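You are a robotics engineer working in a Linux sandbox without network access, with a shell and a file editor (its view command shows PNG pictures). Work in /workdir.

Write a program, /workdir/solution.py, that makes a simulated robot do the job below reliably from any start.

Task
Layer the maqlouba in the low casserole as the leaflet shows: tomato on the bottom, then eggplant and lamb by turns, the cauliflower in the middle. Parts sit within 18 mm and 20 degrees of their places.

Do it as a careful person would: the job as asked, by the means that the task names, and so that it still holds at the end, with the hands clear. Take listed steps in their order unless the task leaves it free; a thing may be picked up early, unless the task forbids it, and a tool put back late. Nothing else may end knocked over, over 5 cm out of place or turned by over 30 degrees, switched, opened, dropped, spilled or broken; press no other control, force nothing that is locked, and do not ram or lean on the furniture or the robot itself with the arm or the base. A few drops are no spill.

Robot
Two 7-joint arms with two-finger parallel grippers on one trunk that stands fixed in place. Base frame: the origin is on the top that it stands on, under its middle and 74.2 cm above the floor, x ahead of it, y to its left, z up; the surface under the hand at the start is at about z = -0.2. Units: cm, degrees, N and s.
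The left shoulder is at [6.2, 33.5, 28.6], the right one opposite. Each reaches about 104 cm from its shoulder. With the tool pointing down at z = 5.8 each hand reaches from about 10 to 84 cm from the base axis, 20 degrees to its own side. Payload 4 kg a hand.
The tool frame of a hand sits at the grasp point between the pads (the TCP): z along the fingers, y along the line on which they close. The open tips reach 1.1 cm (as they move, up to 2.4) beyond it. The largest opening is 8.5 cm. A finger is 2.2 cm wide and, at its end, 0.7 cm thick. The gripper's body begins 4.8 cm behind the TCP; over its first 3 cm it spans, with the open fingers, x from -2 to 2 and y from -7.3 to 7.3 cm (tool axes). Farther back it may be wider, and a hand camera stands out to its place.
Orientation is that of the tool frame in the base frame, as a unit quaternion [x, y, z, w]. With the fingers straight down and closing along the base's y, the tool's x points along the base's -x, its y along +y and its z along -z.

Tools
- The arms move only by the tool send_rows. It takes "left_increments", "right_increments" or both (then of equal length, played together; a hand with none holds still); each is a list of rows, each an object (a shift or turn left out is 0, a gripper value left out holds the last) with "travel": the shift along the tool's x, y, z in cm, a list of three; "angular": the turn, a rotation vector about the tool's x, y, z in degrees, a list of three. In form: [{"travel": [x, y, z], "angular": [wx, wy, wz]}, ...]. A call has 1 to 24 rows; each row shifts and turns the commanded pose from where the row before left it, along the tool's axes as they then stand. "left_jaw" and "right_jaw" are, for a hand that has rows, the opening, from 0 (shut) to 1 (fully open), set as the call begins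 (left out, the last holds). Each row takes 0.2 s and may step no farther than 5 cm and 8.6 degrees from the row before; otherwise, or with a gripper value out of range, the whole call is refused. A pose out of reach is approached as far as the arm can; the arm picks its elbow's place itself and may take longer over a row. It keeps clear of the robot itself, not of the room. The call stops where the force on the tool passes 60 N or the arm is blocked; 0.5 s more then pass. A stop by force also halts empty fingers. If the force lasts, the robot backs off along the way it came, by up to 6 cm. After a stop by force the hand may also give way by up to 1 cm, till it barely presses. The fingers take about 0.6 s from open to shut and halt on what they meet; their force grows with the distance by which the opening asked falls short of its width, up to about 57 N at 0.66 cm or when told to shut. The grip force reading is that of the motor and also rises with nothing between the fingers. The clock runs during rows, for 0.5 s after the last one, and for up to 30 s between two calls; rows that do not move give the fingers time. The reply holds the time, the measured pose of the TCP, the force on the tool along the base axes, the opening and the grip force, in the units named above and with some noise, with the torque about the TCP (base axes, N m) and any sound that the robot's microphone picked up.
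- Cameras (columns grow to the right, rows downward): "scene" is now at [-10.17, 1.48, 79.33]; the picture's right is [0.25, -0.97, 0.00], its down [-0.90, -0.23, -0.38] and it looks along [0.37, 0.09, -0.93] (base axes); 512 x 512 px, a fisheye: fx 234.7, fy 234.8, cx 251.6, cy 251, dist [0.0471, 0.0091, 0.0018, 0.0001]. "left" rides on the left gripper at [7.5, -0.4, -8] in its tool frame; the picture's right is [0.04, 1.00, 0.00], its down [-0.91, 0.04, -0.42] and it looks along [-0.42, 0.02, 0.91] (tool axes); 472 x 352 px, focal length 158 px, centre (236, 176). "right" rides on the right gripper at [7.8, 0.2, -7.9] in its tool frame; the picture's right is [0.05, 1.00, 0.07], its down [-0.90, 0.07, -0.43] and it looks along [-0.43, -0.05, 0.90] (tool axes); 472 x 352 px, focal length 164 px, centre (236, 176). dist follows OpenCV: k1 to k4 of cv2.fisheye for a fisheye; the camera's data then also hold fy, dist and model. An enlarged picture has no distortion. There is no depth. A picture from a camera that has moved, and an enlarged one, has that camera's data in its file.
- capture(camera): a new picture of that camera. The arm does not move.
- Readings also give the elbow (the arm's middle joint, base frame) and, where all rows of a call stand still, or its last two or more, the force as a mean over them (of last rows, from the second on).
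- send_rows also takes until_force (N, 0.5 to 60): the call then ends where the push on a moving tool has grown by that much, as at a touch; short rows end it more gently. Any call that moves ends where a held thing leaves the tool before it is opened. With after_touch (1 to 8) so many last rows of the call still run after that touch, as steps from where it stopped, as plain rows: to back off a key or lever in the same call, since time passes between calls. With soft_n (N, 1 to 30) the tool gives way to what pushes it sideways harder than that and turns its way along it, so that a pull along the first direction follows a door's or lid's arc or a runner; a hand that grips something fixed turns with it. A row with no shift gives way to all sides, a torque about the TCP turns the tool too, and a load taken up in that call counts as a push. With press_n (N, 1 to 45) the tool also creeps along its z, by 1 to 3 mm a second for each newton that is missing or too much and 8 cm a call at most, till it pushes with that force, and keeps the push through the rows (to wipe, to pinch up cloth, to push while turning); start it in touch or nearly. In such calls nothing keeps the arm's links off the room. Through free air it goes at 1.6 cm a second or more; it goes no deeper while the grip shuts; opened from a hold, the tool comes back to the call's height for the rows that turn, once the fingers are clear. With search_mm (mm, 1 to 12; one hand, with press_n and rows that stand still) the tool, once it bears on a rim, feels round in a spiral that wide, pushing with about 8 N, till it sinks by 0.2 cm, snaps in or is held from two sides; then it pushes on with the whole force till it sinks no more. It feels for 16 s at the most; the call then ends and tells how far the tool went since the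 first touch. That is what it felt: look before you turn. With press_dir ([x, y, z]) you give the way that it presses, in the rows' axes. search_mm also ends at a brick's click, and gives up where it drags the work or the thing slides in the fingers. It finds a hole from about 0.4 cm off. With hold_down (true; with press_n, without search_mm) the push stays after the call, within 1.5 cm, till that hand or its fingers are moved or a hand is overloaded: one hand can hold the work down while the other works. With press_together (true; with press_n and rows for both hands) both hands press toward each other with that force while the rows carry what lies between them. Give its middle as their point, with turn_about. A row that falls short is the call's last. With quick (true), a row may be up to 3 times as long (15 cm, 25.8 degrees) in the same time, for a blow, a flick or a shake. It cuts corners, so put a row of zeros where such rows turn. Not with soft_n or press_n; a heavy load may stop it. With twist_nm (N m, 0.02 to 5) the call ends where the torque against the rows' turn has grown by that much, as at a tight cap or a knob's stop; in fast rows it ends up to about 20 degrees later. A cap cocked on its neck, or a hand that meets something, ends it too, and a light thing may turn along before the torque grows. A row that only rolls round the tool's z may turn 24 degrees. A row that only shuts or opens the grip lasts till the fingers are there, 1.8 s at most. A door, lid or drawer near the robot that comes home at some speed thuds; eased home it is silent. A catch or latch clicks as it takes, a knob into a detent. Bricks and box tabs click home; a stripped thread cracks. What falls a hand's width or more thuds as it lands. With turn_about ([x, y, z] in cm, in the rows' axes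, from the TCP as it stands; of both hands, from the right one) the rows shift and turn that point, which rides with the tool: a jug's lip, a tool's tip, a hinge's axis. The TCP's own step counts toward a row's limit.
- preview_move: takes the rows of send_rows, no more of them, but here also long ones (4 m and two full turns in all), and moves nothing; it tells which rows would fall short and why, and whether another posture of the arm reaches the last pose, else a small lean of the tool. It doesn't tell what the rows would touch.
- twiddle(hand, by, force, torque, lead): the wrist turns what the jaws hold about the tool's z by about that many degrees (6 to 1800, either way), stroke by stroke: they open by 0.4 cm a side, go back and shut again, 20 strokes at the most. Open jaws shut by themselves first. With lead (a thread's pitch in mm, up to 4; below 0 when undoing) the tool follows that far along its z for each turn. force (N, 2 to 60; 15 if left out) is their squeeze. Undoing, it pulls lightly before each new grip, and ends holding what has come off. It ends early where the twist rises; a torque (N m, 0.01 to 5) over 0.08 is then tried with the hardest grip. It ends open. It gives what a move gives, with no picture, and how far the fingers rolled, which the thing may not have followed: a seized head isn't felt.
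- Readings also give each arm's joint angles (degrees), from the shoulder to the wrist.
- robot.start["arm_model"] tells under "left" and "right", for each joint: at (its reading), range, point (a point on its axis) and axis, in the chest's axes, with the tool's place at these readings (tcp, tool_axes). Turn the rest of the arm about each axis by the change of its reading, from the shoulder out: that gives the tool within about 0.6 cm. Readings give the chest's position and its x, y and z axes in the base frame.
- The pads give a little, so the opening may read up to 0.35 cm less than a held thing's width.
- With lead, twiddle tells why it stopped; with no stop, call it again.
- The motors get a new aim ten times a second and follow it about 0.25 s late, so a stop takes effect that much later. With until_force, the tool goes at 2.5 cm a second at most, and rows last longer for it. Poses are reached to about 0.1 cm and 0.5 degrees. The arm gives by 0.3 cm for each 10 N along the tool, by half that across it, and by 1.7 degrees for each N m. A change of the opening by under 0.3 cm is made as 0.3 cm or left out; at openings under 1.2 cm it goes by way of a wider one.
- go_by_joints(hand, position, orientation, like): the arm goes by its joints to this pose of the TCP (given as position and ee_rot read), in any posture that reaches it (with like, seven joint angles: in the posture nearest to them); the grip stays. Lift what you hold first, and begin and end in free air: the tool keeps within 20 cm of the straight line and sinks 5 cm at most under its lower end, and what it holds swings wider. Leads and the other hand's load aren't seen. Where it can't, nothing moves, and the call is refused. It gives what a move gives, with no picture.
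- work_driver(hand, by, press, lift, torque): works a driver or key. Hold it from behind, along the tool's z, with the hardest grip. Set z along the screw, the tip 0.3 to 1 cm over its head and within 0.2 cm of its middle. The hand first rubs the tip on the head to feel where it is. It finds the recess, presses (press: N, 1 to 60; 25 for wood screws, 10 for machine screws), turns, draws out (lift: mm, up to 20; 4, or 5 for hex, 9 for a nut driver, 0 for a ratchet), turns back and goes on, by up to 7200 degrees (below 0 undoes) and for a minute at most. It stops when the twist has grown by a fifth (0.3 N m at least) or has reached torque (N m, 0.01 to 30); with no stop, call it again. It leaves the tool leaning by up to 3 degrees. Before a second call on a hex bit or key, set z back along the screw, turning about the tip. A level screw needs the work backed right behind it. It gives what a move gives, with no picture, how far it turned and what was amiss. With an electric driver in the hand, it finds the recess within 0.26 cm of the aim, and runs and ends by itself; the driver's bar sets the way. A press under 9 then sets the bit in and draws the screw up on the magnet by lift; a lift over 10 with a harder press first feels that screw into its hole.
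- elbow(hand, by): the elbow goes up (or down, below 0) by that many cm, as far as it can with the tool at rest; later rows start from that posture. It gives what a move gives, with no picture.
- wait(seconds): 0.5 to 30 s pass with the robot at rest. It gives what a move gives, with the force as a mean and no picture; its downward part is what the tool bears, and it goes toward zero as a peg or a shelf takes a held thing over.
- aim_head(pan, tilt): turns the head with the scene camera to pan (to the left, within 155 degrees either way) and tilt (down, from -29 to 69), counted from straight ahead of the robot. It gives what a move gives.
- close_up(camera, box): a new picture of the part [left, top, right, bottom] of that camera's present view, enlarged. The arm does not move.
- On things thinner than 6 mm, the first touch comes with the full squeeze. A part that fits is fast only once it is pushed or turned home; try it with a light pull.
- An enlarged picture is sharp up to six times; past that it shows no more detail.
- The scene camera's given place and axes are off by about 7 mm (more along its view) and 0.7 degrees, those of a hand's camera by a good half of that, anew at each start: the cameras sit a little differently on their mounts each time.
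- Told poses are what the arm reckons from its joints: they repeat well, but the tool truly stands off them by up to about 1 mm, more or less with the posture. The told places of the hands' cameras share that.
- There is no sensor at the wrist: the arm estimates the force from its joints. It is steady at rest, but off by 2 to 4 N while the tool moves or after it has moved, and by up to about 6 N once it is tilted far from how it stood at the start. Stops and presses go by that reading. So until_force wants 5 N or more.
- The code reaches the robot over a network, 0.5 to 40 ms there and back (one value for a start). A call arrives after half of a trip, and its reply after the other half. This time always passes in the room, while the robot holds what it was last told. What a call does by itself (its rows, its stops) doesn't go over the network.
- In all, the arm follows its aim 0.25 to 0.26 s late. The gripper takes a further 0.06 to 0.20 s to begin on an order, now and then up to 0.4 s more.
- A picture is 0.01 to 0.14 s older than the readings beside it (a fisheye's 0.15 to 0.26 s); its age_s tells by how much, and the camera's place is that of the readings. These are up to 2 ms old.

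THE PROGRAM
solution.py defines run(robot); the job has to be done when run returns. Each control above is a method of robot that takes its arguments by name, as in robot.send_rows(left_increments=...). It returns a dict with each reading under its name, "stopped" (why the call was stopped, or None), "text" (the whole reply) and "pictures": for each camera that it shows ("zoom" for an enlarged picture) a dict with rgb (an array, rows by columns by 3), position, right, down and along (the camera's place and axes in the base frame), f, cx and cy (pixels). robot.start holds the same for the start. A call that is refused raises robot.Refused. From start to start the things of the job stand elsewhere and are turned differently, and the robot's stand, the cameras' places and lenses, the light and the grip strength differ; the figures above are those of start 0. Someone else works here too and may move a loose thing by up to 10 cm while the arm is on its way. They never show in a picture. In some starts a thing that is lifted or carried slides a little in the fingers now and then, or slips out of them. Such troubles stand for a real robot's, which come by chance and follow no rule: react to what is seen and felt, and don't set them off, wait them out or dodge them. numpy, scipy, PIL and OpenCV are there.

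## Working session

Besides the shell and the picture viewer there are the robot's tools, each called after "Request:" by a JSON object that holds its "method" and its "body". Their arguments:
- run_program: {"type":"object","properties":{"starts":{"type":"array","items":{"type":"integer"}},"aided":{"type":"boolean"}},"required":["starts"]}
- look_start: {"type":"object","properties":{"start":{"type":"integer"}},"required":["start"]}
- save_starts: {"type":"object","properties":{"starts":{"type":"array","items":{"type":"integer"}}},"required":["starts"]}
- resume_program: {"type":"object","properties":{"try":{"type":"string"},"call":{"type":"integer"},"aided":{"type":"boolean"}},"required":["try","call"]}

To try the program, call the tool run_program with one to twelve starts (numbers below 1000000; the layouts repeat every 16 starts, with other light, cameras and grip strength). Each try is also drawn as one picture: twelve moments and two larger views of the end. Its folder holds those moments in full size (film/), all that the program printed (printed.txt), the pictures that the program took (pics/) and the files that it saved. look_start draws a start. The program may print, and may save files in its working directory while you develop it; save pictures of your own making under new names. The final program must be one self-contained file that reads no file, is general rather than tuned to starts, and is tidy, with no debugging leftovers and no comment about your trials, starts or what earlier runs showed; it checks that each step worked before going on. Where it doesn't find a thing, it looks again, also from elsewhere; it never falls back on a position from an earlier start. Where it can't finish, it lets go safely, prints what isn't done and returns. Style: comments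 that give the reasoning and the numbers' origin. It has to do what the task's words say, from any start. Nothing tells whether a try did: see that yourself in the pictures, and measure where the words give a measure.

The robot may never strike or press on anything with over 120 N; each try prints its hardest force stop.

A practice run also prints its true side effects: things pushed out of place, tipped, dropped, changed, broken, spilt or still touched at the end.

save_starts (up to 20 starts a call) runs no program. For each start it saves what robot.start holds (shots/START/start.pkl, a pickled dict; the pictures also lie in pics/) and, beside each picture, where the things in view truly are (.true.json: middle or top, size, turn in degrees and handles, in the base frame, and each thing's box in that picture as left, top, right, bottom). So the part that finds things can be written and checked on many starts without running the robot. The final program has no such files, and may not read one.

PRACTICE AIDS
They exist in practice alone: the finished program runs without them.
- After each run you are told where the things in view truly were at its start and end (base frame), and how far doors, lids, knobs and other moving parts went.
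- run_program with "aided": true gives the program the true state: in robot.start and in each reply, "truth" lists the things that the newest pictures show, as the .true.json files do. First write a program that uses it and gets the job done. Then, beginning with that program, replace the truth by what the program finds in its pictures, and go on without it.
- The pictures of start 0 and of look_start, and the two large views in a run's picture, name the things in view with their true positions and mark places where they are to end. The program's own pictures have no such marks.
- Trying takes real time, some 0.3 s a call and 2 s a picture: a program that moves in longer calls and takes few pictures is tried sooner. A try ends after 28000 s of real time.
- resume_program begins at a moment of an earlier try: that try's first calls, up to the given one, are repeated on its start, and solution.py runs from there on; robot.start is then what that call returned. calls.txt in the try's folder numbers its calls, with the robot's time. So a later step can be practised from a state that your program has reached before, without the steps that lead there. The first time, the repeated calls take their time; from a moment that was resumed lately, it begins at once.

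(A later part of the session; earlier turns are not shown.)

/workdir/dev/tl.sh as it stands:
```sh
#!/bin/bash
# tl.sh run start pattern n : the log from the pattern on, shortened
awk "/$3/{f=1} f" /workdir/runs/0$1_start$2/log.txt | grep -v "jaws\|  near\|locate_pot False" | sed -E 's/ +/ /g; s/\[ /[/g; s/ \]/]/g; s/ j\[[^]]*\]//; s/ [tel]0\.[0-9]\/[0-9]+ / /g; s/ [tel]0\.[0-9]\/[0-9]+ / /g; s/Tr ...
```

```bash
cd /workdir; dev/tl.sh 44 111 "DROP cauli" 14; echo; dev/tl.sh 44 112 "DROP cauli" 14; echo; dev/tl.sh 44 108 "DROP egg" 70
```

```text
DROP cauliflower [47.1 17.4 16.]
 hand caul [33.1 0.2 12.5] t0 s0.34 err [-13.0 -7.6 10.7] T78 w0.46 F0.0
 release c0.40 [33.0 0.7 4.2] lean7
 review 2 t1.1/28 e0.3/71 t0.1/29 c0.3/37 | toma [38.3 5.5 1.0] t0 s0.57 err [-1.2 0.5 0.1] T0
cpu {'__init__': 6, 'follow': 1, 'take_stock': 4, 'calibrate': 4, 'refine': 77, 'inspect': 128, 'plan_release': 7, 'plan_grasp': 21, 'find_i

DROP cauliflower [40.0 5.5 13.8]
 hand caul [34.3 -5.1 12.8] t0 s0.31 err [-10.1 -16.3 10.9] T39 w0.53 F0.0
 release c1.26 [34.8 -5.8 4.1] lean0
 review 2 t0.2/23 e0.2/68 l0.4/54 c0.3/37 | caul [34.5 -5.7 3.0] t0 s0.37 err [-9.9 -16.9 1.1] T39
cpu {'__init__': 5, 'take_stock': 2, 'calibrate': 4, 'refine': 25, 'inspect': 34, 'plan_release': 6, 'plan_grasp': 9, 'find_in_hand': 5, 're

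DROP eggplant [41.6 4.5 33.]
 hand eggp [39.6 1.0 12.7] t2 s0.17 err [7.6 -2.1 11.1] T168 w0.55 F0.1
 in lay_down left 49
~the eggplant isn't in the fingers.
 review 2 t1.0/75 t1.8/61! t2.2/70! t3.3/67! e4.5/69! | eggp [31.9 3.1 1.7] t13 s0.69 err [-0.0 -0.0 0.1] T168
 review 3 t1.0/78 t1.8/59! t2.2/72! t3.3/60! e4.5/71! | eggp [31.9 3.1 1.7] t13 s0.71 err [-0.0 -0.0 0.1] T168
 grasp c0.25 w5.8 o7.6 lean2 dir150
 hand eggp [31.9 2.9 12.2] t13 s0.75 err [-0.1 -0.2 0.3] T168 w-0.0 F1.4
 release c6.52 [28.2 16.7 3.4] lean15
 hand eggp [28.3 17.0 12.3] t0 s0.78 err [0.0 -0.2 0.2] T179 w-0.0 F1.3
 release c6.24 [28.2 16.7 3.4] lean16
 grasp c0.58 w5.4 o7.2 lean15 dir-60
 hand toma [25.1 -5.2 11.9] t0 s0.63 err [-0.0 -0.0 0.1] T0 w-0.1 F1.2
 release c3.60 [32.0 0.2 3.6] lean5
 hand toma [31.6 -0.0 11.9] t20 s0.69 err [0.0 0.0 0.1] T20 w-0.1 F0.9
 release c3.10 [32.4 0.3 3.5] lean5
 review 2 t1.0/78 t2.2/78! t3.4/59! t1.3/70! | toma [32.8 0.4 1.7] t17 s0.70 err [0.0 -0.0 0.1] T17
 review 3 t1.0/81 t2.2/79! t3.4/56! t1.2/72! | toma [32.8 0.4 1.7] t17 s0.72 err [0.0 -0.0 0.1] T17
 grasp c0.07 w5.4 o7.2 lean10 dir-70
 hand toma [32.7 0.5 11.9] t14 s0.85 err [-0.0 0.0 0.1] T17 w-0.1 F1.3
 release c3.66 [32.4 0.3 3.4] lean15
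 review 2 t1.0/80 t2.1/77! t3.4/61! t1.3/74! | toma [32.8 0.6 1.7] t16 s0.74 err [0.0 -0.0 0.1] T16
 review 3 t1.0/77 t2.1/78! t3.4/57! t1.3/68! | toma [32.8 0.6 1.7] t16 s0.68 err [0.0 -0.0 0.1] T16
 grasp c0.07 w5.4 o7.2 lean8 dir-69
 hand toma [32.8 0.7 12.1] t18 s0.79 err [0.0 0.0 0.2] T16 w-0.1 F0.9
 release c3.01 [32.1 0.3 3.3] lean10
 STOP stopped in row 16 (left hand): the held thing left the tool; the comma [(5.27, 1.7)]
 touched, left 0.3 [-3.3 0.6 3.3]
 review 2 t1.0/83 t2.2/84! t3.3/58! t1.2/74! | toma [32.7 0.6 1.6] t16 s0.74 err [0.0 0.0 0.0] T16
 review 3 t1.0/80 t2.2/76! t3.3/57! t1.2/69! | toma [32.7 0.6 1.6] t16 s0.69 err [0.0 0.0 0.0] T16
 grasp c0.08 w5.4 o7.2 lean9 dir-69
 hand toma [32.6 0.8 12.0] t19 s0.77 err [0.0 0.0 0.1] T16 w-0.1 F1.6
 release c2.97 [32.3 0.1 3.4] lean9
 review 2 t1.0/85 t2.1/79! t3.2/57! t1.1/74! | toma [32.6 0.5 1.7] t17 s0.74 err [0.0 0. 0.1] T16
 review 3 t1.0/83 t2.1/79! t3.2/57! t1.1/69! | toma [32.6 0.4 1.7] t17 s0.69 err [0.0 -0.0 0.1] T16
 grasp c0.07 w5.4 o7.2 lean10 dir-69
 hand toma [32.6 0.6 12.0] t13 s0.83 err [0.0 -0.0 0.1] T16 w-0.1 F1.3
 release c3.97 [32.3 0.7 3.2] lean24
 hand toma [31.8 0.2 12.2] t21 s0.63 err [0.0 0.0 0.3] T17 w-0.1 F1.0
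 release c3.52 [32.4 0.5 3.2] lean23
 touched, left 0.0 [-2.7 0.7 3.5]
 review 2 t1.0/80 t2.2/82! t2.9/60! t1.0/76! | toma [32.3 0.1 1.7] t17 s0.76 err [-0.0 -0.0 0.1] T17
 review 3 t1.0/81 t2.2/80! t2.9/57! t0.9/73! | toma [32.3 0.2 1.7] t17 s0.73 err [-0.0 0.0 0.1] T17
 grasp c0.07 w5.4 o7.2 lean10 dir-70
 hand toma [32.3 0.5 11.9] t19 s0.76 err [0.0 0.1 0.0] T16 w-0.1 F1.4
 release c2.95 [32.2 0.1 3.4] lean10
 review 2 t1.0/84 t2.1/84! t2.9/48! t1.0/68! | toma [31.9 0.0 1.8] t19 s0.68 err [0.0 -0.0 0.1] T19
 review 3 t1.0/80 t2.1/77! t2.9/50! t1.0/69! | toma [31.9 0.0 1.8] t19 s0.69 err [0.0 -0.0 0.1] T19
 grasp c0.06 w5.4 o7.2 lean12 dir-60
 STOP stopped in row 1 (left hand): the held thing left the tool; the comman [(5.3, 1.0)]
 in pick left 88
~stopped in row 1 (left hand): the held thing left the tool; the commanded pose is now the measured one.
 hand toma [32.1 0.3 12.0] t15 s0.85 err [-0.0 0.0 0.2] T17 w-0.1 F0.7
 release c4.22 [32.8 0.5 3.0] lean23
 hand toma [31.9 0.1 12.4] t22 s0.65 err [0.0 -0.0 0.2] T18 w-0.1 F0.9
 release c3.62 [32.8 0.5 3.0] lean21
 review 2 t1.0/79 t2.1/85! t2.9/61! t0.9/73! | toma [32.0 0.2 1.7] t18 s0.73 err [0.0 0.0 0.0] T18
 review 3 t1.0/78 t2.2/80! t2.9/57! t0.9/73! | toma [32.0 0.2 1.7] t18 s0.73 err [0.0 0.0 0.0] T18
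 grasp c0.07 w5.4 o7.2 lean10 dir-70
 hand toma [32.0 0.4 12.0] t14 s0.83 err [-0.0 -0.0 0.2] T17 w-0.1 F1.1
 release c3.91 [32.2 0.8 3.2] lean24
 hand toma [32.1 0.3 12.2] t21 s0.62 err [0.1 0.0 0.3] T17 w-0.1 F0.9
 release c3.36 [32.1 0.5 3.2] lean22
 review 2 t1.0/80 t2.2/80! t2.8/57! t0.9/72! | toma [32.2 0.2 1.7] t17 s0.72 err [-0.0 0.0 0.1] T16
 review 3 t1.0/83 t2.2/80! t2.8/55! t0.9/71! | toma [32.2 0.2 1.7] t17 s0.71 err [-0.0 0.0 0.1] T16
 grasp c0.07 w5.4 o7.2 lean9 dir-69
 hand toma [32.2 0.2 12.1] t13 s0.82 err [0.0 -0.0 0.2] T16 w-0.1 F1.3
 release c4.02 [32.4 0.5 3.2] lean24
 hand toma [32.0 0.0 12.2] t22 s0.57 err [0.0 -0.0 0.3] T17 w-0.1 F0.8
 release c3.46 [32.3 0.5 3.2] lean22
```

```bash
cd /workdir; awk '/DROP lamb/{f=1} f' runs/044_start103/log.txt | sed -E 's/ +/ /g' | cut -c1-150 | head -90
```

```text
DROP lamb [ 26.55 -10.12 13.39]
 hand d[-0.16 -0.04 0.07] r[-0. -1. -0.] lamb [ 23.97 -11.81 12.06] t1 s0.14 ledge err [-1.63 1.39 8.86] T101 w0.50 F0.1
 in lay_down left 87
Trying again: the lamb isn't in the fingers.
 review 2 t0.3/63 t0.2/43 t0.3/42 t0.5/45 t0.4/48 t0.4/24 t0.5/50 e0.3/70 e0.2/63 e0.3/59 l1.8/34! | lamb [ 25.62 -12.94 3.25] t90 s0.34 ledge err [0.
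 locate_pot False Pot(rim=array([ 30.44, -10.14, 7.89]), scale=np.float64(1.0214889301372465), far_handle=np.float64(14.75))
 review 3 t0.4/58 t0.2/43 t0.3/42 t0.5/44 t0.4/47 t0.4/23 t0.5/47 e0.3/71 e0.3/63 e0.3/60 l1.9/47! | lamb [ 25.67 -13.07 3.23] t100 s0.47 ledge err [0
 grasp c2.97 w4.2 o6.0 lean23 dir146 held[0. 0. 1.73] j[ 18. 67. -37.]
 near [ 0.21 -0.04 0. ] s0.43
 jaws 4.11 -> 4.12 F0.5 [0.3 0.1 0.6]
 jaws 4.06 -> 4.12 F0.1 [0.1 0.3 0.5]
 jaws 4.01 -> 4.05 F0.0 [0.6 0.5 0.3]
 jaws 3.96 -> 3.92 F0.1 [ 0.5 0.4 -0.1]
 jaws 3.91 -> 3.96 F0.0 [-0.2 0.7 0.2]
 jaws 3.85 -> 3.88 F0.2 [-0.1 0.4 0. ]
 jaws 3.82 -> 3.88 F0.1 [-0.3 0.4 0.1]
 jaws 3.77 -> 3.84 F1.2 [-0.1 -0.1 -0.1]
 jaws 3.74 -> 3.79 F1.2 [ 0.1 -0.2 -0.2]
 jaws 3.70 -> 3.79 F1.6 [ 0. -0.3 -0.2]
 hand d[ 0.05 -0.03 -0.01] r[-0. 1. 0.] lamb [ 25.67 -13.13 11.79] t99 s0.37 ledge err [ 0.17 0.07 -0.01] T102 w-0.10 F1.6
 release c11.11 [41.12 21.28 2.62] lean58 j[ 48. 68. 148.]
 hand d[0.35 0.1 0.07] r[-0. -2. 0.] lamb [41.83 22.83 12.74] t21 s0.44 ledge err [-0.07 0.03 0.04] T23 w-0.10 F2.0
 release c10.62 [40.84 21.13 2.36] lean59 j[ 48. 69. 150.]
991s inspect left lamb [41.57 22.69 1.75] 4 -> lamb [41.43 22.45 0.81] t0 s0.53 ledge err [-0.07 0.05 0.01] T0
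 grasp c1.36 w5.0 o6.8 lean8 dir-116 held[0.07 0. 2.23] j[ 2. 36. -7.]
 near [-0.02 0.06 -0. ] s0.65
 jaws 4.91 -> 4.96 F0.1 [-1.4 -0.6 1.9]
 jaws 4.85 -> 4.89 F0.1 [-1.5 -0.9 1.8]
 jaws 4.80 -> 4.80 F0.0 [-1.5 -0.7 1.9]
 jaws 4.75 -> 4.80 F0.0 [-1.5 -0.5 1.8]
 jaws 4.70 -> 4.68 F0.1 [-1.5 -0.8 2.1]
 jaws 4.65 -> 4.68 F0.1 [-1.4 -0.6 1.9]
 jaws 4.59 -> 4.61 F0.1 [-1.5 -0.6 2. ]
 jaws 4.54 -> 4.56 F1.1 [-1.4 -0.4 2. ]
 jaws 4.51 -> 4.56 F0.5 [-1.3 -0.3 1.8]
 jaws 4.46 -> 4.52 F1.3 [-1.3 -0.4 1.9]
 jaws 4.43 -> 4.52 F1.8 [-1.4 -0.2 2. ]
 hand d[ 0.06 -0.11 -0.03] r[ 0. -0. -0.] lamb [41.54 22.52 11.19] t0 s0.19 ledge err [ 0.04 0.02 10.39] T0 w-0.18 F0.1
 in lay_down left 96
Trying again: the lamb isn't in the fingers.
1064s inspect left lamb [41.43 22.46 1.28] 4 -> lamb [41.55 22.58 0.83] t0 s0.60 ledge err [0.05 0.08 0.03] T0
 grasp c1.36 w5.0 o6.8 lean8 dir-115 held[0.07 0. 2.23] j[ 2. 36. -6.]
 near [-0.01 0.03 0. ] s0.62
 jaws 4.91 -> 4.91 F0.0 [-0.4 -1.4 2. ]
 jaws 4.85 -> 4.84 F0.1 [-0.4 -1.6 2.1]
 jaws 4.80 -> 4.84 F0.2 [-0.4 -1.5 1.9]
 jaws 4.75 -> 4.76 F0.2 [-0.4 -1.6 1.8]
 jaws 4.70 -> 4.76 F0.1 [-0.4 -1.4 1.6]
 jaws 4.65 -> 4.63 F0.3 [-0.5 -1.6 1.8]
 jaws 4.59 -> 4.63 F0.0 [-0.8 -1.7 1. ]
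 jaws 4.54 -> 4.56 F0.4 [-0.7 -1.5 1. ]
 jaws 4.51 -> 4.56 F0.2 [-0.8 -1.6 1.1]
 jaws 4.46 -> 4.52 F1.3 [-0.7 -1.6 1.1]
 jaws 4.43 -> 4.48 F1.4 [-0.8 -1.6 1.2]
 jaws 4.39 -> 4.48 F2.0 [-1. -1.4 1. ]
 STOP stopped in row 3 (left hand): the held thing left the tool; the comman [(4.4, 0.1)]
 in pick left 99
Trying again: stopped in row 3 (left hand): the held thing left the tool; the commanded pose is now the measured one.
 hand d[ 0.12 0.02 -0.03] r[ 0. -1. -0.] lamb [41.95 22.64 11.18] t1 s0.13 ledge err [ 0.35 -0.06 10.38] T0 w-0.18 F0.1
 in lay_down left 101
Trying again: the lamb isn't in the fingers.
1139s inspect left lamb [41.84 22.71 1.28] 4 -> lamb [41.62 22.74 0.83] t0 s0.60 ledge err [0.02 0.04 0.03] T0
 grasp c1.36 w5.0 o6.8 lean8 dir-115 held[0.07 0. 2.23] j[ 2. 36. -6.]
 near [-0.03 0.06 0. ] s0.58
 jaws 4.91 -> 4.91 F0.0 [-1.5 0.1 1. ]
 jaws 4.85 -> 4.91 F0.0 [-1.5 0.1 1.1]
 jaws 4.80 -> 4.80 F0.0 [-1.5 0.1 1.1]
 jaws 4.75 -> 4.80 F0.0 [-1.4 0.1 1.1]
 jaws 4.70 -> 4.72 F0.4 [-1.4 -0.1 1.1]
 jaws 4.65 -> 4.63 F0.4 [-1.3 -0.1 1.1]
 jaws 4.59 -> 4.63 F0.1 [-1.3 0. 0.9]
 jaws 4.54 -> 4.61 F1.0 [-1.2 0. 1. ]
 jaws 4.51 -> 4.61 F0.6 [-1.2 0.1 0.9]
 jaws 4.48 -> 4.56 F1.4 [-1.2 0.1 1.1]
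 jaws 4.45 -> 4.56 F1.7 [-1.1 0.4 1.2]
 jaws 4.41 -> 4.56 F2.0 [-1.2 0.3 1.1]
 jaws 4.38 -> 4.52 F2.8 [-1. -0.1 1.2]
 hand d[-0.05 -0.1 0.03] r[-0. 0. -0.] lamb [41.62 22.84 11.15] t0 s0.54 ledge err [ 0.02 0.14 -0.05] T0 w-0.10 F3.0
 release c0.71 [ 34.93 -14.81 4.8 ] lean8 j[-2. 63. 12.]
 STOP stopped in row 17 (left hand): the held thing left the tool; the comma [(4.35, 0.0)]
 in lay_down>travel fly left 105
Trying again: stopped in row 17 (left hand): the held thing left the tool; the commanded pose is now the measured one.
 hand d[-0.82 -0.06 0.63] r[0. 0. 0.] lamb [ 34.53 -13.47 10.52] t0 s0.15 ledge err [-2.87 3.13 8.72] T113 w-0.27 F0.0
 in lay_down left 107
Trying again: the lamb isn't in the fingers.
 review 2 t0.3/69 t0.2/47 t0.3/38 t0.5/50 t0.3/43 t0.5/50 t0.6/57 e0.3/75 e0.2/69 e0.4/70 l3.3/62! | lamb [ 37.39 -16.57 1.96] t110 s0.62 ledge err [-
 locate_pot False Pot(rim=array([ 30.44, -10.14, 7.89]), scale=np.float64(1.0214889301372465), far_handle=np.float64(14.75))
 review 3 t0.3/67 t0.2/45 t0.3/37 t0.5/51 t0.3/43 t0.5/53 t0.6/51 e0.3/71 e0.2/69 e0.4/62 l3.0/39! | lamb [ 37.31 -16.27 2.41] t47 s0.39 ledge err [-0
 grasp c7.90 w5.0 o5.9 lean9 dir-142 held[-0.19 0. 1.21] j[ -7. 6. -88.]
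 near [-0.15 0.15 -0. ] s0.08
```

```bash
cd /workdir; awk '/inspect .* lamb/{f=1} f' runs/044_start111/log.txt | sed -E 's/ +/ /g' | grep -v "locate_pot" | cut -c1-130 | head -110
```

```text
806s inspect right lamb [30.63 21.73 1.89] 2 -> lamb [30.67 21.71 2.63] t0 s0.54 ledge err [-0.03 0.01 0.03] T0
 grasp c0.00 w3.9 o5.7 lean0 dir-86 held[-0. 0. 1.4] j[ -0. 55. -62.]
 near [-0.04 0.05 -0. ] s0.60
 jaws 3.79 -> 3.84 F0.2 [-0.1 -0.2 0.1]
 jaws 3.74 -> 3.80 F1.8 [-0.3 -0.3 0.3]
 hand d[0.54 0.02 0.05] r[-0. -0. -0.] lamb [31.21 21.72 12.31] t0 s0.26 ledge err [-0.29 -0.18 9.71] T0 w-0.14 F0.0
 in lay_down right 77
Trying again: the lamb isn't in the fingers.
848s inspect right lamb [30.67 21.71 1.89] 4 -> lamb [31.42 21.86 2.71] t0 s0.55 err [-0.08 -0.04 0.11] T0
 grasp c0.00 w3.9 o5.7 lean0 dir-91 held[-0. 0. 1.4] j[ 0. 56. -66.]
 near [-0.02 0.07 -0. ] s0.57
 jaws 3.79 -> 3.84 F0.4 [ 0.2 -0.9 1.6]
 jaws 3.74 -> 3.80 F2.3 [ 0.2 -1.2 1.7]
 hand d[-0.05 -0.01 0. ] r[0. 1. 0.] lamb [31.38 21.87 12.35] t1 s0.36 err [-0.12 0.07 0.05] T0 w-0.10 F2.0
 release c1.07 [34.86 6.21 4.47] lean1 j[ 2. 41. -71.]
DROP lamb [34.81 7.14 13.75]
 hand d[ 0.37 0.03 -0.03] r[ 0. 0. -0.] lamb [35.13 6.09 12.37] t0 s0.15 err [-0.57 -2.01 9.87] T23 w0.46 F0.1
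 in lay_down right 82
Trying again: the lamb isn't in the fingers.
 review 2 t0.2/77 t0.2/45 t1.0/39 t0.1/47 t0.3/45 t0.9/39 t0.4/49 e0.3/68 e0.2/77 e0.2/75 l1.8/68! | lamb [35.62 8.09 2.48] t25 s0
 review 3 t0.2/73 t0.2/44 t1.0/42 t0.2/46 t0.3/46 t0.4/48 e0.3/62 e0.2/71 e0.2/70 t0.4/57 l1.8/63! | lamb [35.62 8.06 2.55] t27 s0
 grasp c3.88 w4.6 o5.5 lean14 dir28 held[-0.55 0. 2.43] j[-21. 23. 40.]
 near [ 0.08 -0.04 0. ] s0.50
 jaws 4.55 -> 4.52 F0.1 [ 0. -0.3 1.2]
 jaws 4.49 -> 4.52 F0.0 [ 0.1 -0.2 1.3]
 jaws 4.44 -> 4.44 F0.0 [ 0.1 -0.2 1.2]
 jaws 4.39 -> 4.44 F0.0 [ 0. -0.2 1.3]
 jaws 4.34 -> 4.32 F0.0 [ 0.1 -0.2 1.2]
 jaws 4.29 -> 4.32 F0.1 [ 0. -0.2 1.2]
 jaws 4.23 -> 4.24 F0.1 [ 0.1 -0.2 1.4]
 jaws 4.18 -> 4.24 F0.0 [-0.2 -0.2 1.2]
 jaws 4.13 -> 4.12 F0.2 [-0.2 -0.1 1.2]
 jaws 4.08 -> 4.12 F0.0 [ 0. -0.2 1.3]
 jaws 4.03 -> 4.04 F0.0 [ 0. -0.2 1.3]
 jaws 3.97 -> 4.04 F0.1 [ 0.1 -0.3 1.3]
 jaws 3.92 -> 3.96 F0.9 [0. 0.1 1.4]
 jaws 3.89 -> 3.96 F0.6 [-0.1 0. 1.4]
 jaws 3.86 -> 3.88 F0.1 [ 0.4 -0.8 1.3]
 jaws 3.83 -> 3.88 F0.4 [ 0.3 -0.8 1.3]
 jaws 3.77 -> 3.80 F1.1 [ 0.5 -0.9 1.5]
 jaws 3.74 -> 3.80 F0.7 [ 0.6 -0.7 1.4]
 jaws 3.71 -> 3.76 F1.8 [ 0.3 -0.8 1.1]
 hand d[0.55 0.09 0.01] r[ 0. -1. -0.] lamb [34.58 8.14 11.41] t28 s0.16 err [-0.92 0.14 9.01] T22 w-0.17 F0.1
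 in lay_down right 87
Trying again: the lamb isn't in the fingers.
 review 2 t0.2/76 t0.2/44 t1.0/42 t0.2/41 t0.3/54 t0.4/47 e0.3/67 e0.2/78 e0.2/77 t1.0/39 l1.6/62! | lamb [35.46 7.95 2.62] t21 s0
 review 3 t0.2/76 t0.2/46 t1.0/42 t0.2/44 t0.3/52 t0.4/47 e0.3/67 e0.2/76 e0.2/76 t0.4/57 l1.6/64! | lamb [35.46 7.96 2.56] t22 s0
 grasp c2.41 w4.1 o5.9 lean10 dir20 held[-0. 0. 1.75] j[-10. 25. 45.]
 near [0.01 0. 0. ] s0.62
 jaws 4.05 -> 4.12 F0.0 [ 0.1 -0.1 1.7]
 jaws 4.00 -> 4.00 F0.1 [ 0.2 -0.1 1.6]
 jaws 3.95 -> 3.92 F0.0 [0.2 0.2 1.6]
 jaws 3.90 -> 3.92 F0.0 [0. 0. 1.6]
 jaws 3.84 -> 3.84 F1.0 [ 0.1 -0.1 1.6]
 jaws 3.81 -> 3.84 F0.8 [0.1 0.1 1.7]
 jaws 3.76 -> 3.80 F2.7 [0.1 0.1 1.8]
 hand d[-0.04 -0.02 0.04] r[-0. 1. 0.] lamb [34.81 7.67 11.99] t22 s0.41 err [ 0.01 -0.03 0.09] T22 w-0.10 F2.5
 release c1.17 [35.31 5.9 4.75] lean22 j[ 28. 49. 126.]
 hand d[ 0.02 -0.06 -0.07] r[-0. -0. 0.] lamb [34.77 6.19 12.15] t0 s0.38 err [ 0.07 -0.01 0.15] T4 w-0.10 F2.2
 release c1.08 [35.34 5.95 4.67] lean22 j[ 28. 50. 126.]
 review 2 t0.2/74 t0.2/48 t1.0/35 t0.2/53 t0.3/53 t0.4/45 e0.3/63 e0.4/74 e0.3/75 l0.4/61! t0.4/57 | toma [38.38 5.53 1.02] t0 s0.
 review 3 t0.2/74 t0.2/49 t1.1/30 t0.2/52 t0.3/48 t0.4/50 e0.3/66 e0.4/76 e0.3/71 l0.3/59 t0.4/57 | toma [38.38 5.53 1.02] t0 s0.5
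1154s inspect left lamb [15.47 18.43 1.89] 4 -> lamb [15.89 18.4 1.4 ] t0 s0.59 ledge err [-0.01 0. 0.1 ] T0
 grasp c1.82 w3.9 o5.7 lean22 dir160 held[0. 0. 1.78] j[26. 27. -6.]
 near [-0.07 0.01 -0. ] s0.55
 jaws 3.79 -> 3.84 F0.1 [ 1.2 0.3 -1.5]
 jaws 3.74 -> 3.76 F0.6 [ 1.1 0.2 -1.4]
 jaws 3.71 -> 3.76 F0.4 [ 1.1 0.2 -1.5]
 jaws 3.67 -> 3.72 F2.6 [ 1. 0.3 -1.2]
 hand d[-0.06 -0.1 0.02] r[-0. 2. 0.] lamb [16.01 18.43 12.11] t2 s0.56 ledge err [-0.09 -0.07 0.01] T0 w-0.10 F2.1
 release c1.99 [36.29 -3.98 4.97] lean14 j[ 21. 44. -64.]
 hand d[ 0.06 -0.07 -0.09] r[ 0. -0. 0.] lamb [36.73 -3.84 12.1 ] t10 s0.47 ledge err [-0.17 -0.04 -0. ] T8 w-0.10 F2.9
 release c1.34 [36.31 -3.88 4.89] lean14 j[ 21. 43. -64.]
 review 2 t0.2/72 t1.1/32 t0.2/43 t0.3/58 e0.2/54 e0.4/72 e0.4/62 l0.4/58 l0.2/48 t0.4/57 t0.4/50 t0.2/49 | toma [34.06 -5.74 1. ]
1216s inspect left caul [50.73 32.93 1.89] 2 -> caul [51.2 33.1 1.34] t0 s0.63 ledge err [ 0. 0. -0.06] T0
1230s inspect left lamb [48.03 20.82 1.89] 4 -> lamb [46.84 20.17 2.54] t0 s0.43 ledge err [-0.06 -0.03 -0.06] T0
 grasp c0.08 w3.9 o5.7 lean0 dir-63 held[-0. -0. 1.4] j[ 0. 32. 44.]
 near [-0.02 0.05 -0. ] s0.41
 jaws 3.79 -> 3.84 F0.1 [ 1.5 -1.1 1.4]
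 jaws 3.74 -> 3.76 F1.2 [ 1.5 -0.9 1.6]
 jaws 3.71 -> 3.80 F0.9 [ 1.6 -0.9 1.6]
 jaws 3.67 -> 3.76 F2.7 [ 1.5 -0.9 1.8]
 hand d[-0.33 0.07 0.72] r[0. 0. 0.] lamb [46.58 19.96 11.63] t1 s0.40 ledge err [-0.02 0.16 0.23] T36 w-0.14 F0.5
 release c1.12 [27.06 -0.54 5.19] lean0 j[ 0. 31. -21.]
 hand d[ 1.15 -0.02 -0.04] r[-0. -1. 0.] lamb [27.15 -1.35 11.67] t1 s0.27 ledge err [-9.65 2.55 8.57] T0 w-0.17 F0.1
 in lay_down left 107
Trying again: the lamb isn't in the fingers.
 review 2 t0.2/69 t1.0/24 t0.2/50 t0.3/51 e0.2/60 e0.3/74 e0.4/65 l0.4/57 l0.1/44 t0.4/22 t0.2/28 t0.4/57 MISSING | toma [38.38 5.
 review 3 t0.2/68 t1.1/23 t0.2/44 t0.3/50 e0.2/62 e0.3/73 e0.4/65 l0.4/52 l0.1/40 t0.4/24 t0.2/28 t0.4/57 MISSING | toma [38.38 5.
1321s inspect left caul [ 9.4 22.7 1.89] 2 -> None
stock Leaflet(foot=array([53.86, 1.46, -0.19]), backward=np.int64(0)) [-48.21 38.01] c(51,33)41 l(45,20)30 l(17,5)26 l(47,24)24 c(
Trying again: no more lamb was in sight.
 review 2 t0.2/70 t1.0/26 t0.2/44 t0.3/50 e0.3/63 e0.3/75 e0.4/66 l0.4/49 l0.1/45 t0.4/24 t0.2/22 t0.4/57 MISSING | toma [38.38 5.
 review 3 t0.2/67 t1.0/24 t0.2/40 t0.3/49 e0.2/62 e0.3/74 e0.4/61 l0.4/49 l0.1/43 t0.2/22 t0.4/57 t0.4/24 MISSING | toma [39.74 -1
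1414s inspect left caul [50.98 33.17 1.89] 2 -> caul [51.19 33.13 1.31] t0 s0.63 ledge err [-0.01 0.03 -0.09] T0
1438s inspect left lamb [44.67 19.57 1.89] 4 -> lamb [43.37 18.78 2.59] t0 s0.47 ledge err [-0.13 -0.02 -0.01] T0
 grasp c0.00 w3.9 o5.7 lean0 dir-49 held[-0. -0. 1.4] j[ 0. 29. 62.]
 near [-0.02 0.08 -0. ] s0.40
 jaws 3.79 -> 3.84 F0.3 [ 2.5 -1.3 3.8]
 jaws 3.74 -> 3.80 F1.0 [ 2.6 -1.5 3.9]
 hand d[-0.26 0.17 0.03] r[ 0. -0. 0.] lamb [43.29 18.49 12.33] t0 s0.28 ledge err [-0.21 -0.11 9.73] T0 w-0.18 F0.0
 in lay_down left 118
Trying again: the lamb isn't in the fingers.
1501s inspect left lamb [43.37 18.78 1.89] 4 -> lamb [43.44 18.62 2.55] t0 s0.43 err [-0.06 0.02 -0.05] T0
 grasp c0.00 w3.9 o5.7 lean0 dir-46 held[-0. -0. 1.4] j[-0. 29. 65.]
 near [-0.05 0.03 -0. ] s0.47
 jaws 3.79 -> 3.84 F0.1 [-1.5 0.3 1.3]
 jaws 3.74 -> 3.80 F1.6 [-1.5 0.2 1.4]
 jaws 3.71 -> 3.76 F3.9 [-1.7 0.4 1.4]
 hand d[-0.45 0.03 0.71] r[-0. 1. 0.] lamb [43.14 18.29 11.65] t1 s0.42 err [-0.26 -0.01 -0.05] T25 w-0.14 F1.1
```

```bash
cd /workdir; ls runs | sed 's/_start.*//' | uniq -c | tr '\n' ' '; ls runs/044_start111; grep -il "crush\|dent\b\|squash\|spoil" runs/*/*.txt | head; ls dev; ls *.md *.txt 2>/dev/null; cat dev/lambstat.py; python dev/lambstat.py 30
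```

```text
      1 002       1 003       1 004       1 006       1 007       1 008       1 009       2 010       2 011       2 012       6 013       1 014       1 015       1 016       1 017       1 018       1 019       1 020       2 021       6 022       3 023       3 024      11 025       2 026       2 027       4 028       2 029       1 030       4 031       6 032       1 033       6 038       8 039       8 040       6 041       8 042       6 043       5 044 calls.txt
film
film.png
log.txt
pics
printed.txt
rec.pkl
solution.py
base.py
cal.pkl
col.npy
col.py
col2.pkl
col2.py
collect1.py
collect2.py
collect3.py
dropsim.py
ed.py
flo.pkl
flo9.pkl
grips.py
hand.py
kind.pkl
lamb.npy
lamb.pkl
lambstat.py
layouts.json
layouts.py
leaf.py
load.py
prep.py
spot1.py
sum.py
t_cal.py
t_drop.py
t_face.py
t_fit.py
t_flo.py
t_flo10.py
t_flo2.py
t_flo3.py
t_flo4.py
t_flo5.py
t_flo6.py
t_flo7.py
t_flo8.py
t_flo9.py
t_hand.py
t_hand2.py
t_ident.py
t_jaw.py
t_kind.py
t_lamb.py
t_near.py
t_ov.py
t_pot.py
t_prof.py
t_shape.py
t_stock.py
t_tune.py
tl.sh
trace.py
why.py
worlds.pkl
worlds.py
x_base.py
x_drop.py
x_dropjob.py
x_grip.py
x_grip2.py
x_grip3.py
x_grip4.py
x_grip5.py
x_jaw.py
import glob,re,sys
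from collections import defaultdict
S=defaultdict(list)
for d in sorted(glob.glob('runs/0*_start*')):
    if int(d[5:8])<int(sys.argv[1]): continue
    try: L=open(d+'/log.txt').read().split('\n')
    except: continue
    cur=None; G=[]
    for l in L:
        if l.startswith('  grasp c'):
            m=re.search(r'w([\d.]+) o.*lean(\d+).*held\[(.*?)\]',l); cur=dict(w=float(m[1]),lean=int(m[2]),z=float(m[3].split()[2]),F=[],J=[],H=[],lost=0,kind=None,d=d[5:]); G.append(cur)
        elif cur and l.startswith('  jaws'):
            m=re.search(r'jaws ([\d.]+) -> ([\d.]+) F([\d.]+)',l); cur['J'].append(tuple(map(float,m.groups())))
        elif cur and l.startswith('  hand'):
            cur['kind']=re.search(r'\] (toma|eggp|lamb|caul)',l)[1]; cur['H'].append(float(l.split('F')[-1]))
        elif cur and "isn't in the fingers" in l: cur['lost']=len(cur['H'])
    for g in G:
        if g['kind']=='lamb': S['lamb',g['w']>4.3,g['z']>1.45+.012*g['lean']+(.45 if g['w']<4.3 else .2)].append(g)
        elif g['kind']: S[g['kind'],].append(g)
for k,v in sorted(S.items()):
    print(k,len(v),'lost',[(g['d'],g['lost'],g['J'][-1][2]) for g in v if g['lost']])
    for g in v:
        if g['J'][-1][2]>5: print('    kick',g['d'],g['w'],g['J'][-3:],g['H'])
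('caul',) 58 lost [('041_start48', 1, 1.8), ('043_start109', 2, 1.8), ('043_start110', 2, 2.6), ('043_start111', 2, 1.2), ('043_start112', 2, 1.5), ('044_start109', 2, 1.5)]
    kick 039_start6 4.2 [(4.12, 4.16, 0.3), (4.02, 4.0, 7.6)] [7.9, 8.0]
('eggp',) 150 lost [('043_start103', 2, 1.4), ('043_start108', 2, 1.4), ('043_start109', 2, 1.5), ('043_start110', 2, 1.1), ('043_start111', 2, 0.8), ('043_start112', 2, 1.7), ('044_start103', 2, 1.1), ('044_start108', 2, 1.2), ('044_start109', 2, 1.8), ('044_start111', 2, 1.2), ('044_start112', 2, 1.5)]
('lamb', False, False) 72 lost [('038_start15', 1, 1.7), ('040_start48', 1, 1.7), ('040_start48', 1, 1.8), ('043_start103', 2, 1.8), ('043_start109', 2, 2.5), ('043_start111', 1, 1.5), ('043_start111', 2, 2.9), ('044_start109', 2, 1.7), ('044_start111', 1, 1.8), ('044_start111', 2, 2.3), ('044_start111', 2, 2.7), ('044_start111', 1, 1.0)]
    kick 042_start101 3.9 [(3.78, 3.84, 0.6), (3.69, 3.67, 8.3)] [8.5, 7.8, 8.1]
('lamb', False, True) 12 lost [('041_start48', 1, 1.2), ('041_start48', 1, 1.8), ('041_start48', 1, 1.5), ('043_start112', 2, 1.5), ('044_start112', 2, 1.9)]
('lamb', True, False) 32 lost [('043_start103', 2, 1.8), ('043_start110', 2, 2.2), ('043_start111', 1, 2.2), ('043_start111', 1, 2.1), ('044_start103', 2, 1.6)]
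('lamb', True, True) 66 lost [('038_start3', 1, 2.9), ('039_start9', 1, 1.1), ('041_start48', 1, 1.9), ('042_start103', 2, 1.8), ('044_start103', 1, 1.8), ('044_start103', 1, 2.0), ('044_start103', 2, 2.8), ('044_start111', 1, 1.8)]
    kick 042_start106 4.4 [(4.17, 4.2, 0.0), (4.08, 4.12, 0.5), (3.99, 4.0, 12.6)] [12.3, 12.0]
('toma',) 361 lost [('038_start12', 1, 0.9), ('038_start12', 1, 0.8), ('038_start12', 1, 0.9), ('038_start7', 1, 0.8), ('038_start8', 2, 0.8), ('038_start8', 2, 0.3), ('039_start29', 1, 0.6), ('039_start6', 2, 1.5), ('040_start19', 2, 1.3), ('040_start45', 2, 1.4), ('041_start28', 2, 1.3), ('041_start31', 1, 1.2), ('042_start100', 1, 1.5), ('043_start103', 1, 1.6), ('043_start103', 2, 1.2), ('043_start103', 1, 5.6), ('043_start103', 1, 1.5), ('043_start109', 1, 1.5), ('044_start103', 1, 1.7)]
    kick 043_start103 5.6 [(5.29, 5.36, 1.2), (5.22, 5.28, 1.1), (5.14, 5.17, 5.6)] [0.0]
```

```bash
cd /workdir; for f in dev/x_grip*.py; do echo "=== $f"; cat $f | cut -c1-200; done | head -120; ls -la --time-style=full-iso dev/x_grip*.py | cut -c30-; for r in 002 003 004 006 007 008 009; do echo == $r; tail -n 12 runs/${r}_*/printed.txt | cut -c1-150; done
```

```text
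=== dev/x_grip.py

import pickle, sys, time, os
def plan_release(*a): return Release(0, None, None)
def run(robot):
    sys.stdout = open('log.txt', 'w', buffering=1); np.set_printoptions(suppress=True, precision=2)
    job = Job(robot); job.prepare(); w = job.world
    T = [t for t in robot.start['truth'] if t['name'].split()[0] in SIZES]
    px = [t for t in robot.start['truth'] if 'casser' in t['name']][0]['centre'][0]
    P = [Piece(t['name'].split()[0], w.pot.scale, np.array(t['centre']) + [0, 0, .08], turn_about(UP, t['yaw']), True) for t in T]
    w.outside = list(P); count = {}
    for p in P: count[p.kind] = p.n = count.get(p.kind, -1) + 1
    shown = False
    for p in sorted(P, key=lambda p: p.centre[1]):
        try:
            arm = job.arm_for(p.centre); g = plan_grasp(w, arm, p)
            if g is None: continue
            near = g.position + LIFT * g.upward
            job.travel(arm, at_height(near, w.travel_height(arm)), g.axes); arm.go(arm.line(near), g.opening)
            if arm.feel_way_to(g.position) > .3: print('skip', p.kind, p.n); continue
            def j(d, waits=1, quiet=False):
                t0 = arm.readings['time']; s = arm.follow([(arm.position, arm.axes)], g.width - d)
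                o = f"{d*100:.0f}:{'L' if s else ''}{'t%.1f ' % (arm.readings['time']-t0) if arm.readings['time']-t0>1.35 else ''}{(g.width-arm.opening)*100:.0f}/{arm.grip_force:.0f}"; a = arm.opening
                for _ in range(waits):
                    arm.readings = robot.wait(seconds=0.5)
                    if abs(arm.opening - a[0]) > .03 or abs(arm.grip_force - a[1]) > 1.5: o += f">{(g.width-arm.opening)*100:.0f}/{arm.grip_force:.0f}"; a = arm.opening, arm.grip_force
                if not quiet: print(o, end=' ')
            print(f'\n{p.kind[:4]}{p.n} w{g.width:.2f}', end=' ')
            treat(j, p.kind, p.n, px, g.width > 4.3 and p.kind == 'lamb', arm)
            if not shown: shown = True; open('text.txt', 'w').write(arm.readings['text'])
            arm.set_jaws(g.width + 1); arm.go(arm.line(near))
        except Setback as e: print('setback', e)
def treat(j, kind, n, px, long, arm):
    base = .45 * long
    if px > 37:   # staircases
        steps = {'tomato': (2, 2, 3, 3, 4, 4, 5), 'eggplant': (1, 2, 3), 'lamb': (1, 2, 3), 'cauliflower': (3,)}[kind][n]
        for rep in range(2):
            j(-.62 + base, 0, True); j(-.31 + base, 0, True)
            for i in range(steps + 1): j(base + .31 * i, 3)
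            print('|', end=' ')
    else:
        d = base + {'tomato': .55, 'eggplant': .29, 'lamb': .25, 'cauliflower': .35}[kind]
        up = (.5, 1.5, .32)[n % 3]; print('up', up, end=' ')
        for rep in range(8):
            j(-1.3, 0, True); j(d - up, 0, True); j(d, 2)
=== dev/x_grip2.py

import pickle, sys, time, os
def plan_release(*a): return Release(0, None, None)
def run(robot):
    sys.stdout = open('log.txt', 'w', buffering=1); np.set_printoptions(suppress=True, precision=2)
    job = Job(robot); job.prepare(); w = job.world
    T = [t for t in robot.start['truth'] if t['name'].split()[0] in SIZES]
    px = [t for t in robot.start['truth'] if 'casser' in t['name']][0]['centre'][0]
    P = [Piece(t['name'].split()[0], w.pot.scale, np.array(t['centre']) + [0, 0, .08], turn_about(UP, t['yaw']), True) for t in T]
    w.outside = list(P); count = {}
    for p in P: count[p.kind] = p.n = count.get(p.kind, -1) + 1
    shown = False
    for p in sorted(P, key=lambda p: p.centre[1]):
        try:
            arm = job.arm_for(p.centre); g = plan_grasp(w, arm, p)
            if g is None: continue
            near = g.position + LIFT * g.upward
            job.travel(arm, at_height(near, w.travel_height(arm)), g.axes); arm.go(arm.line(near), g.opening)
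            if arm.feel_way_to(g.position) > .3: print('skip', p.kind, p.n); continue
            def j(d, waits=1, quiet=False):
                t0 = arm.readings['time']; s = arm.follow([(arm.position, arm.axes)], g.width - d)
                o = f"{d*100:.0f}:{'L' if s else ''}{'t%.1f ' % (arm.readings['time']-t0) if arm.readings['time']-t0>1.35 else ''}{(g.width-arm.opening)*100:.0f}/{arm.grip_force:.0f}"; a = arm.opening
                for _ in range(waits):
                    arm.readings = robot.wait(seconds=0.5)
                    if abs(arm.opening - a[0]) > .03 or abs(arm.grip_force - a[1]) > 1.5: o += f">{(g.width-arm.opening)*100:.0f}/{arm.grip_force:.0f}"; a = arm.opening, arm.grip_force
                if not quiet: print(o.split(':')[1], end=' ')
                return bool(s)
            print(f'\n{p.kind[:4]}{p.n} w{g.width:.2f}', end=' ')
            treat(j, p.kind, p.n, px, g.width > 4.3 and p.kind == 'lamb', arm)
            if not shown: shown = True; open('text.txt', 'w').write(arm.readings['text'])
            arm.set_jaws(g.width + 1); arm.go(arm.line(near))
        except Setback as e: print('setback', e)
_grasps = grasps
def grasps(world, arm, piece, skew):
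    return [g for g in _grasps(world, arm, piece, skew) if not skew and (piece.kind != 'lamb' or g.width < 4.2)]
def treat(j, kind, n, px, long, arm):
    B = px > 35.5
    d, up = {'tomato': ((.3, .5), (.3, .9), (.4, .6), (.4, .9), (.4, 1.4), (.55, .8), (.4, 2.2)),
             'lamb': ((.6, .9), (.1, .5), (.35, .6)) if B else ((.25, .5), (.45, .7), (.45, 1.3)),
             'eggplant': ((.29, .5), (.45, .8), (.15, .5)), 'cauliflower': ((.55, .9),) if B else ((.35, .7),)}[kind][n]
    print('d', d, 'up', up, end=' '); bad = 0
    for rep in range(16):
        j(d - up, 0, True); bad += j(d, 1)
        if bad > 1: break
=== dev/x_grip3.py
def wanted(p): return True
def treat(robot, arm, p, g):
    d = {'tomato': (.12, .16, .2, .24, .28, .32, .36), 'lamb': (.12, .16, .2), 'eggplant': (.12, .16, .2), 'cauliflower': (.22,)}[p.kind][p.n]
    print('d', d, end=' '); bad = 0; out = []
    for rep in range(30):
        arm.set_jaws(g.width - d + (.5, .8, 1.2)[rep % 3]); time.sleep(np.random.rand() * .1)
        t0 = arm.readings['time']; s = arm.follow([(arm.position, arm.axes)], g.width - d)
        a = [bool(s), arm.readings['time'] - t0, g.width - arm.opening, arm.grip_force]
        arm.readings = robot.wait(seconds=0.5); a += [g.width - arm.opening, arm.grip_force]
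        out.append(a); spike = a[0] or abs(a[2] - a[4]) > .15 or max(a[3], a[5]) > 12; bad += spike
        if spike: print(f'[{rep}: {"L" * a[0]} t{a[1]:.1f} {a[2]*100:.0f}/{a[3]:.0f}>{a[4]*100:.0f}/{a[5]:.0f}]', end=' ')
        if rep in (0, 10):
            low = arm.position.copy(); s = arm.follow(arm.line(low + 5 * UP, step=1.0))
            s = s or arm.follow([(low + [x, y, 5 + z], arm.axes) for x, y, z in ((0, 0, 2.5), (0, 0, 5), (2, 0, 5), (0, 2, 5), (0, 0, 2.5), (0, 0, 0))])
            t = min((t for t in robot.capture(camera=arm.side)['truth'] if t['name'].startswith(p.kind)), key=lambda t: norm(t['centre'] - arm.position))
            print(f'<F{a[5]:.1f}>{arm.grip_force:.1f}', np.round(t['centre'] - p.centre - (arm.position - low), 1), f"T{t['tilt']}", 'STOP' if s else '', end='> ')
            arm.follow(arm.line(low + UP)); arm.follow(arm.line(low + .03 * UP, step=.3))
        if bad > 1: break
    o = np.array(out, float); print('n', len(o), 'bad', bad, 'depth', np.percentile(o[:, 4] * 100, (0, 50, 100)).round(), 'F', np.percentile(o[:, 5], (0, 50, 100)).round(1), 't', np.percentile(o[:, 1]
    pickle.dump((p.kind, d, o), open(f'g_{p.kind}{p.n}.pkl', 'wb'))
=== dev/x_grip4.py
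def wanted(p): return p.kind in ('lamb', 'cauliflower')
def treat(robot, arm, p, g):
    rng = np.random.default_rng(p.n); low, ax = arm.position.copy(), arm.axes.copy(); R = []
    def tr(): return min((t for t in robot.capture(camera=arm.side)['truth'] if t['name'].startswith(p.kind)), key=lambda t: norm(t['centre'] - arm.position))
    for trial in range(10):
        t = tr(); c = np.array(t['centre'])
        if norm(c - p.centre) > 1 or t['tilt'] > 8: print('moved'); break
        rot = turn_about(UP, wrap(t['yaw'] - bearing(p.axes[:, 0])) + rng.uniform(-4, 4) if p.kind == 'lamb' else rng.uniform(-12, 12))
 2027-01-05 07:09:35.654919526 +0000 dev/x_grip.py
 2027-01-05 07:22:55.208151064 +0000 dev/x_grip2.py
 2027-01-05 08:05:31.195079942 +0000 dev/x_grip3.py
 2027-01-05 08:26:04.620023099 +0000 dev/x_grip4.py
 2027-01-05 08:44:09.463190769 +0000 dev/x_grip5.py
== 002
chest axes: [[1.0, 0.0, 0.0], [0.0, 1.0, 0.0], [0.0, 0.0, 1.0]]
head pan, tilt: [-4.9, 50.0] dict_keys([])
[{'name': 'low casserole', 'centre': [34.5, -5.5, 4.0], 'size': [24.7, 31.7, 8.4], 'yaw': -87.0, 'tilt': 0, 'foot_top_z': [-0.2, 8.2]}, {'name': 'toma
Traceback (most recent call last):
  File "solution.py", line 23, in run
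    L=[t for t in r['truth']['things'] if t['name']=='leaflet'][0] if isinstance(r['truth'],dict) else [t for t in r['truth'] if t['name']=='leaflet']
                                                                                                       ~~~~~~~~~~~~~~~~~~~~~~~~~~~~~~~~~~~~~~~~~~~~~~~
IndexError: list index out of range
== 003
== 004
right_gripper_width: 8.53
right_finger_force: 0.0
right_joint angles: [-98.8, 45.1, -113.6, 95.3, 41.7, 102.5, 167.9]
right_elbow: [0.1, -61.81, 58.68]
chest position: [0.01, 0.02, 28.59]
chest axes: [[1.0, 0.0, 0.0], [0.0, 1.0, 0.0], [0.0, 0.0, 1.0]]
head pan, tilt: [-4.9, 50.0] dict_keys([])
3.92 times; it has an f, cx and cy of its own {'position': array([-7.81, -0.71, 81.56]), 'right': array([-0.0859, -0.9963,  0.    ]), 'down': array([-
{'position': array([-7.81, -0.71, 81.56]), 'right': array([-0.0859, -0.9963,  0.    ]), 'down': array([-0.7636,  0.0659, -0.6423]), 'along': array([ 0
{'position': array([-7.81, -0.71, 81.56]), 'right': array([-0.0859, -0.9963,  0.    ]), 'down': array([-0.7636,  0.0659, -0.6423]), 'along': array([ 0
{'position': array([-7.81, -0.71, 81.56]), 'right': array([-0.0859, -0.9963,  0.    ]), 'down': array([-0.7636,  0.0659, -0.6423]), 'along': array([ 0
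{'position': array([-7.81, -0.71, 81.56]), 'right': array([-0.0859, -0.9963,  0.    ]), 'down': array([-0.7636,  0.0659, -0.6423]), 'along': array([ 0
== 006
dict_keys(['stopped', 'text', '4.46 times; it has an f, cx and cy of its own', 'truth', 'pictures'])
dict_keys(['stopped', 'text', '4.46 times; it has an f, cx and cy of its own', 'truth', 'pictures'])
dict_keys(['stopped', 'text', '4.46 times; it has an f, cx and cy of its own', 'truth', 'pictures'])
dict_keys(['stopped', 'text', '4.46 times; it has an f, cx and cy of its own', 'truth', 'pictures'])
go left [30.  5. 42.] [ -7.   2.   0. 140. -85.  85.  96.] [-4.2, 2.4, 3.3, 140.7, -85.3, 85.5, 96.4] [30.02, 5.0, 41.98] 63.4
dict_keys(['stopped', 'text', '4.46 times; it has an f, cx and cy of its own', 'truth', 'pictures'])
go left [30.  5. 42.] [ -7.   2.   0. 141. -85.  85.   6.] [-4.1, 2.5, 3.4, 140.5, -85.1, 85.6, 6.5] [29.99, 5.01, 41.99] 71.5
dict_keys(['stopped', 'text', '4.46 times; it has an f, cx and cy of its own', 'truth', 'pictures'])
dict_keys(['stopped', 'text', '4.46 times; it has an f, cx and cy of its own', 'truth', 'pictures'])
dict_keys(['stopped', 'text', '4.46 times; it has an f, cx and cy of its own', 'truth', 'pictures'])
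dict_keys(['stopped', 'text', '4.46 times; it has an f, cx and cy of its own', 'truth', 'pictures'])
52.34728264808655
== 007
== {'name': 'cauliflower floret', 'centre': [41.8, 14.8, 2.7], 'size': [4.3, 4.3, 3.3], 'yaw': 30.0, 'tilt': 0, 'foot_top_z': [1.0, 4.4]}
above 83.6 [41.79, 14.75, 3.76] F [-1.8, -1.1, -1.0] w 5.51 0.1 [-16.5, 73.0, -82.2, 113.2, 77.1, 76.3, -4.0]
STOPPED send_rows stopped in row 9 (left hand): the force on the tool changed by as much as was asked; the commanded pose now lies on the row's line, 
touch 3.00 85.9 [41.84, 14.75, 3.03] F [-0.4, -0.6, -1.0] w 5.51 0.2 [-16.4, 73.5, -81.3, 113.4, 78.0, 75.6, -4.2]
rest 87.0 [41.86, 14.76, 3.03] F [-0.2, -0.6, -1.2] w 5.51 0.8 [-16.4, 73.5, -81.3, 113.3, 78.0, 75.6, -4.2]
up 3.46 87.7 [41.73, 14.8, 3.95] F [-1.6, 0.1, -0.8] w 5.51 0.1 [-16.7, 72.5, -82.1, 113.4, 76.8, 75.9, -4.0]
ask 4.60 88.6 [41.74, 14.79, 3.95] F [-0.8, 1.3, 0.4] w 4.63 0.2 [-16.2, 72.4, -81.9, 113.0, 76.5, 76.3, -3.9]
ask 4.30 89.8 [41.74, 14.79, 3.95] F [-0.7, 1.4, 0.4] w 4.32 0.1 [-16.2, 72.4, -81.9, 113.1, 76.5, 76.3, -3.9]
ask 4.00 91.0 [41.74, 14.79, 3.99] F [-0.6, 1.3, 1.1] w 4.03 8.1 [-16.3, 72.3, -81.9, 113.0, 76.4, 76.3, -3.9]
ask 3.70 92.0 [41.75, 14.79, 4.03] F [-0.6, 1.3, 0.9] w 4.0 13.0 [-16.3, 72.3, -82.0, 113.0, 76.4, 76.3, -3.9]
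lift 92.9 [41.7, 14.89, 12.04] F [-0.8, -0.5, -0.8] w 4.0 12.9 [-18.6, 65.2, -90.1, 109.7, 66.7, 81.7, 0.6]
down 93.8 [41.84, 14.78, 4.01] F [-0.5, -0.2, 1.1] w 4.0 12.9 [-16.5, 72.4, -82.0, 112.9, 76.4, 76.2, -3.5]
== 008
ask 4.20 (4.55, 22.8) 4.55 22.1 -0.7 4.01 []
ask 3.85 (4.47, 33.9) 4.47 34.2 -0.7 4.01 []
ask 3.50 (4.29, 46.7) 4.29 45.9 -0.6 4.03 []
ask -1.10 (4.29, 45.8) 4.29 45.8 -0.6 4.03 []
== cauliflower floret
go left [41.8 14.8 20. ] [ 27.  19.   0. 104.   0.  57.  63.] [24.9, 19.4, -2.3, 104.1, 0.7, 56.5, 62.4] [41.77, 14.79, 20.01] 97.2
ask 4.30 (4.37, 0.0) 4.37 0.0 -1.2 4.05 []
ask 3.95 (4.11, 4.8) 4.11 4.8 -0.1 4.09 []
ask 3.60 (3.85, 7.0) 3.85 7.2 1.4 4.12 []
ask 3.25 (3.59, 19.1) 3.59 18.0 1.8 4.16 []
ask 2.90 (3.25, 18.9) 3.25 18.9 2.0 4.2 []
ask -1.70 (2.47, 49.3) 1.95 44.3 4.2 4.29 []
== 009
[17.6, -24.91, 68.2]
 56.3 [30.06, -5.04, 14.99] F [0.4, -2.8, -1.0] w 8.53 0.0 [18.1, 26.2, -41.8, 113.6, 23.1, 48.5, 77.1]
[23.49, -27.99, 66.51]
 60.2 [34.0, -35.06, 15.04] F [1.2, -0.4, 1.4] w 8.53 0.1 [-10.5, 11.0, -6.9, 128.7, 1.9, 40.7, 22.4]
[13.7, -34.98, 69.92]
 61.1 [33.99, -35.02, 15.05] F [1.2, -0.2, 1.5] w 8.53 0.1 [-10.3, 10.9, -6.9, 128.7, 2.1, 40.6, 22.2]
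[13.7, -34.91, 69.9] []
go left [41.8 14.8 20. ] [ 27.  19.   0. 104.   0.  57.  63.] [25.8, 19.4, -1.5, 104.1, 0.8, 56.6, 62.2] [41.79, 14.79, 20.02] 65.8
go right [ 36 -18  18] [-19.  30.   0. 130. -60.  64. -22.] [-19.5, 29.7, -0.3, 129.8, -59.3, 63.8, -21.7] [36.02, -18.02, 17.97] 74.9
right 236.7358701221581 241.93111975263142 35 {'f': 824.3, 'cx': 232.5, 'cy': -155.4} (352, 472, 3)
right 237.14269581255414 239.73366068154755 35 {'f': 824.3, 'cx': 230.5, 'cy': -144.3} (352, 472, 3)
right 236.24405493371555 248.46861610758452 35 {'f': 824.3, 'cx': 235.0, 'cy': -188.6} (352, 472, 3)tail: cannot open 'runs/003_*/printed.txt' for reading: No such file or directory
```

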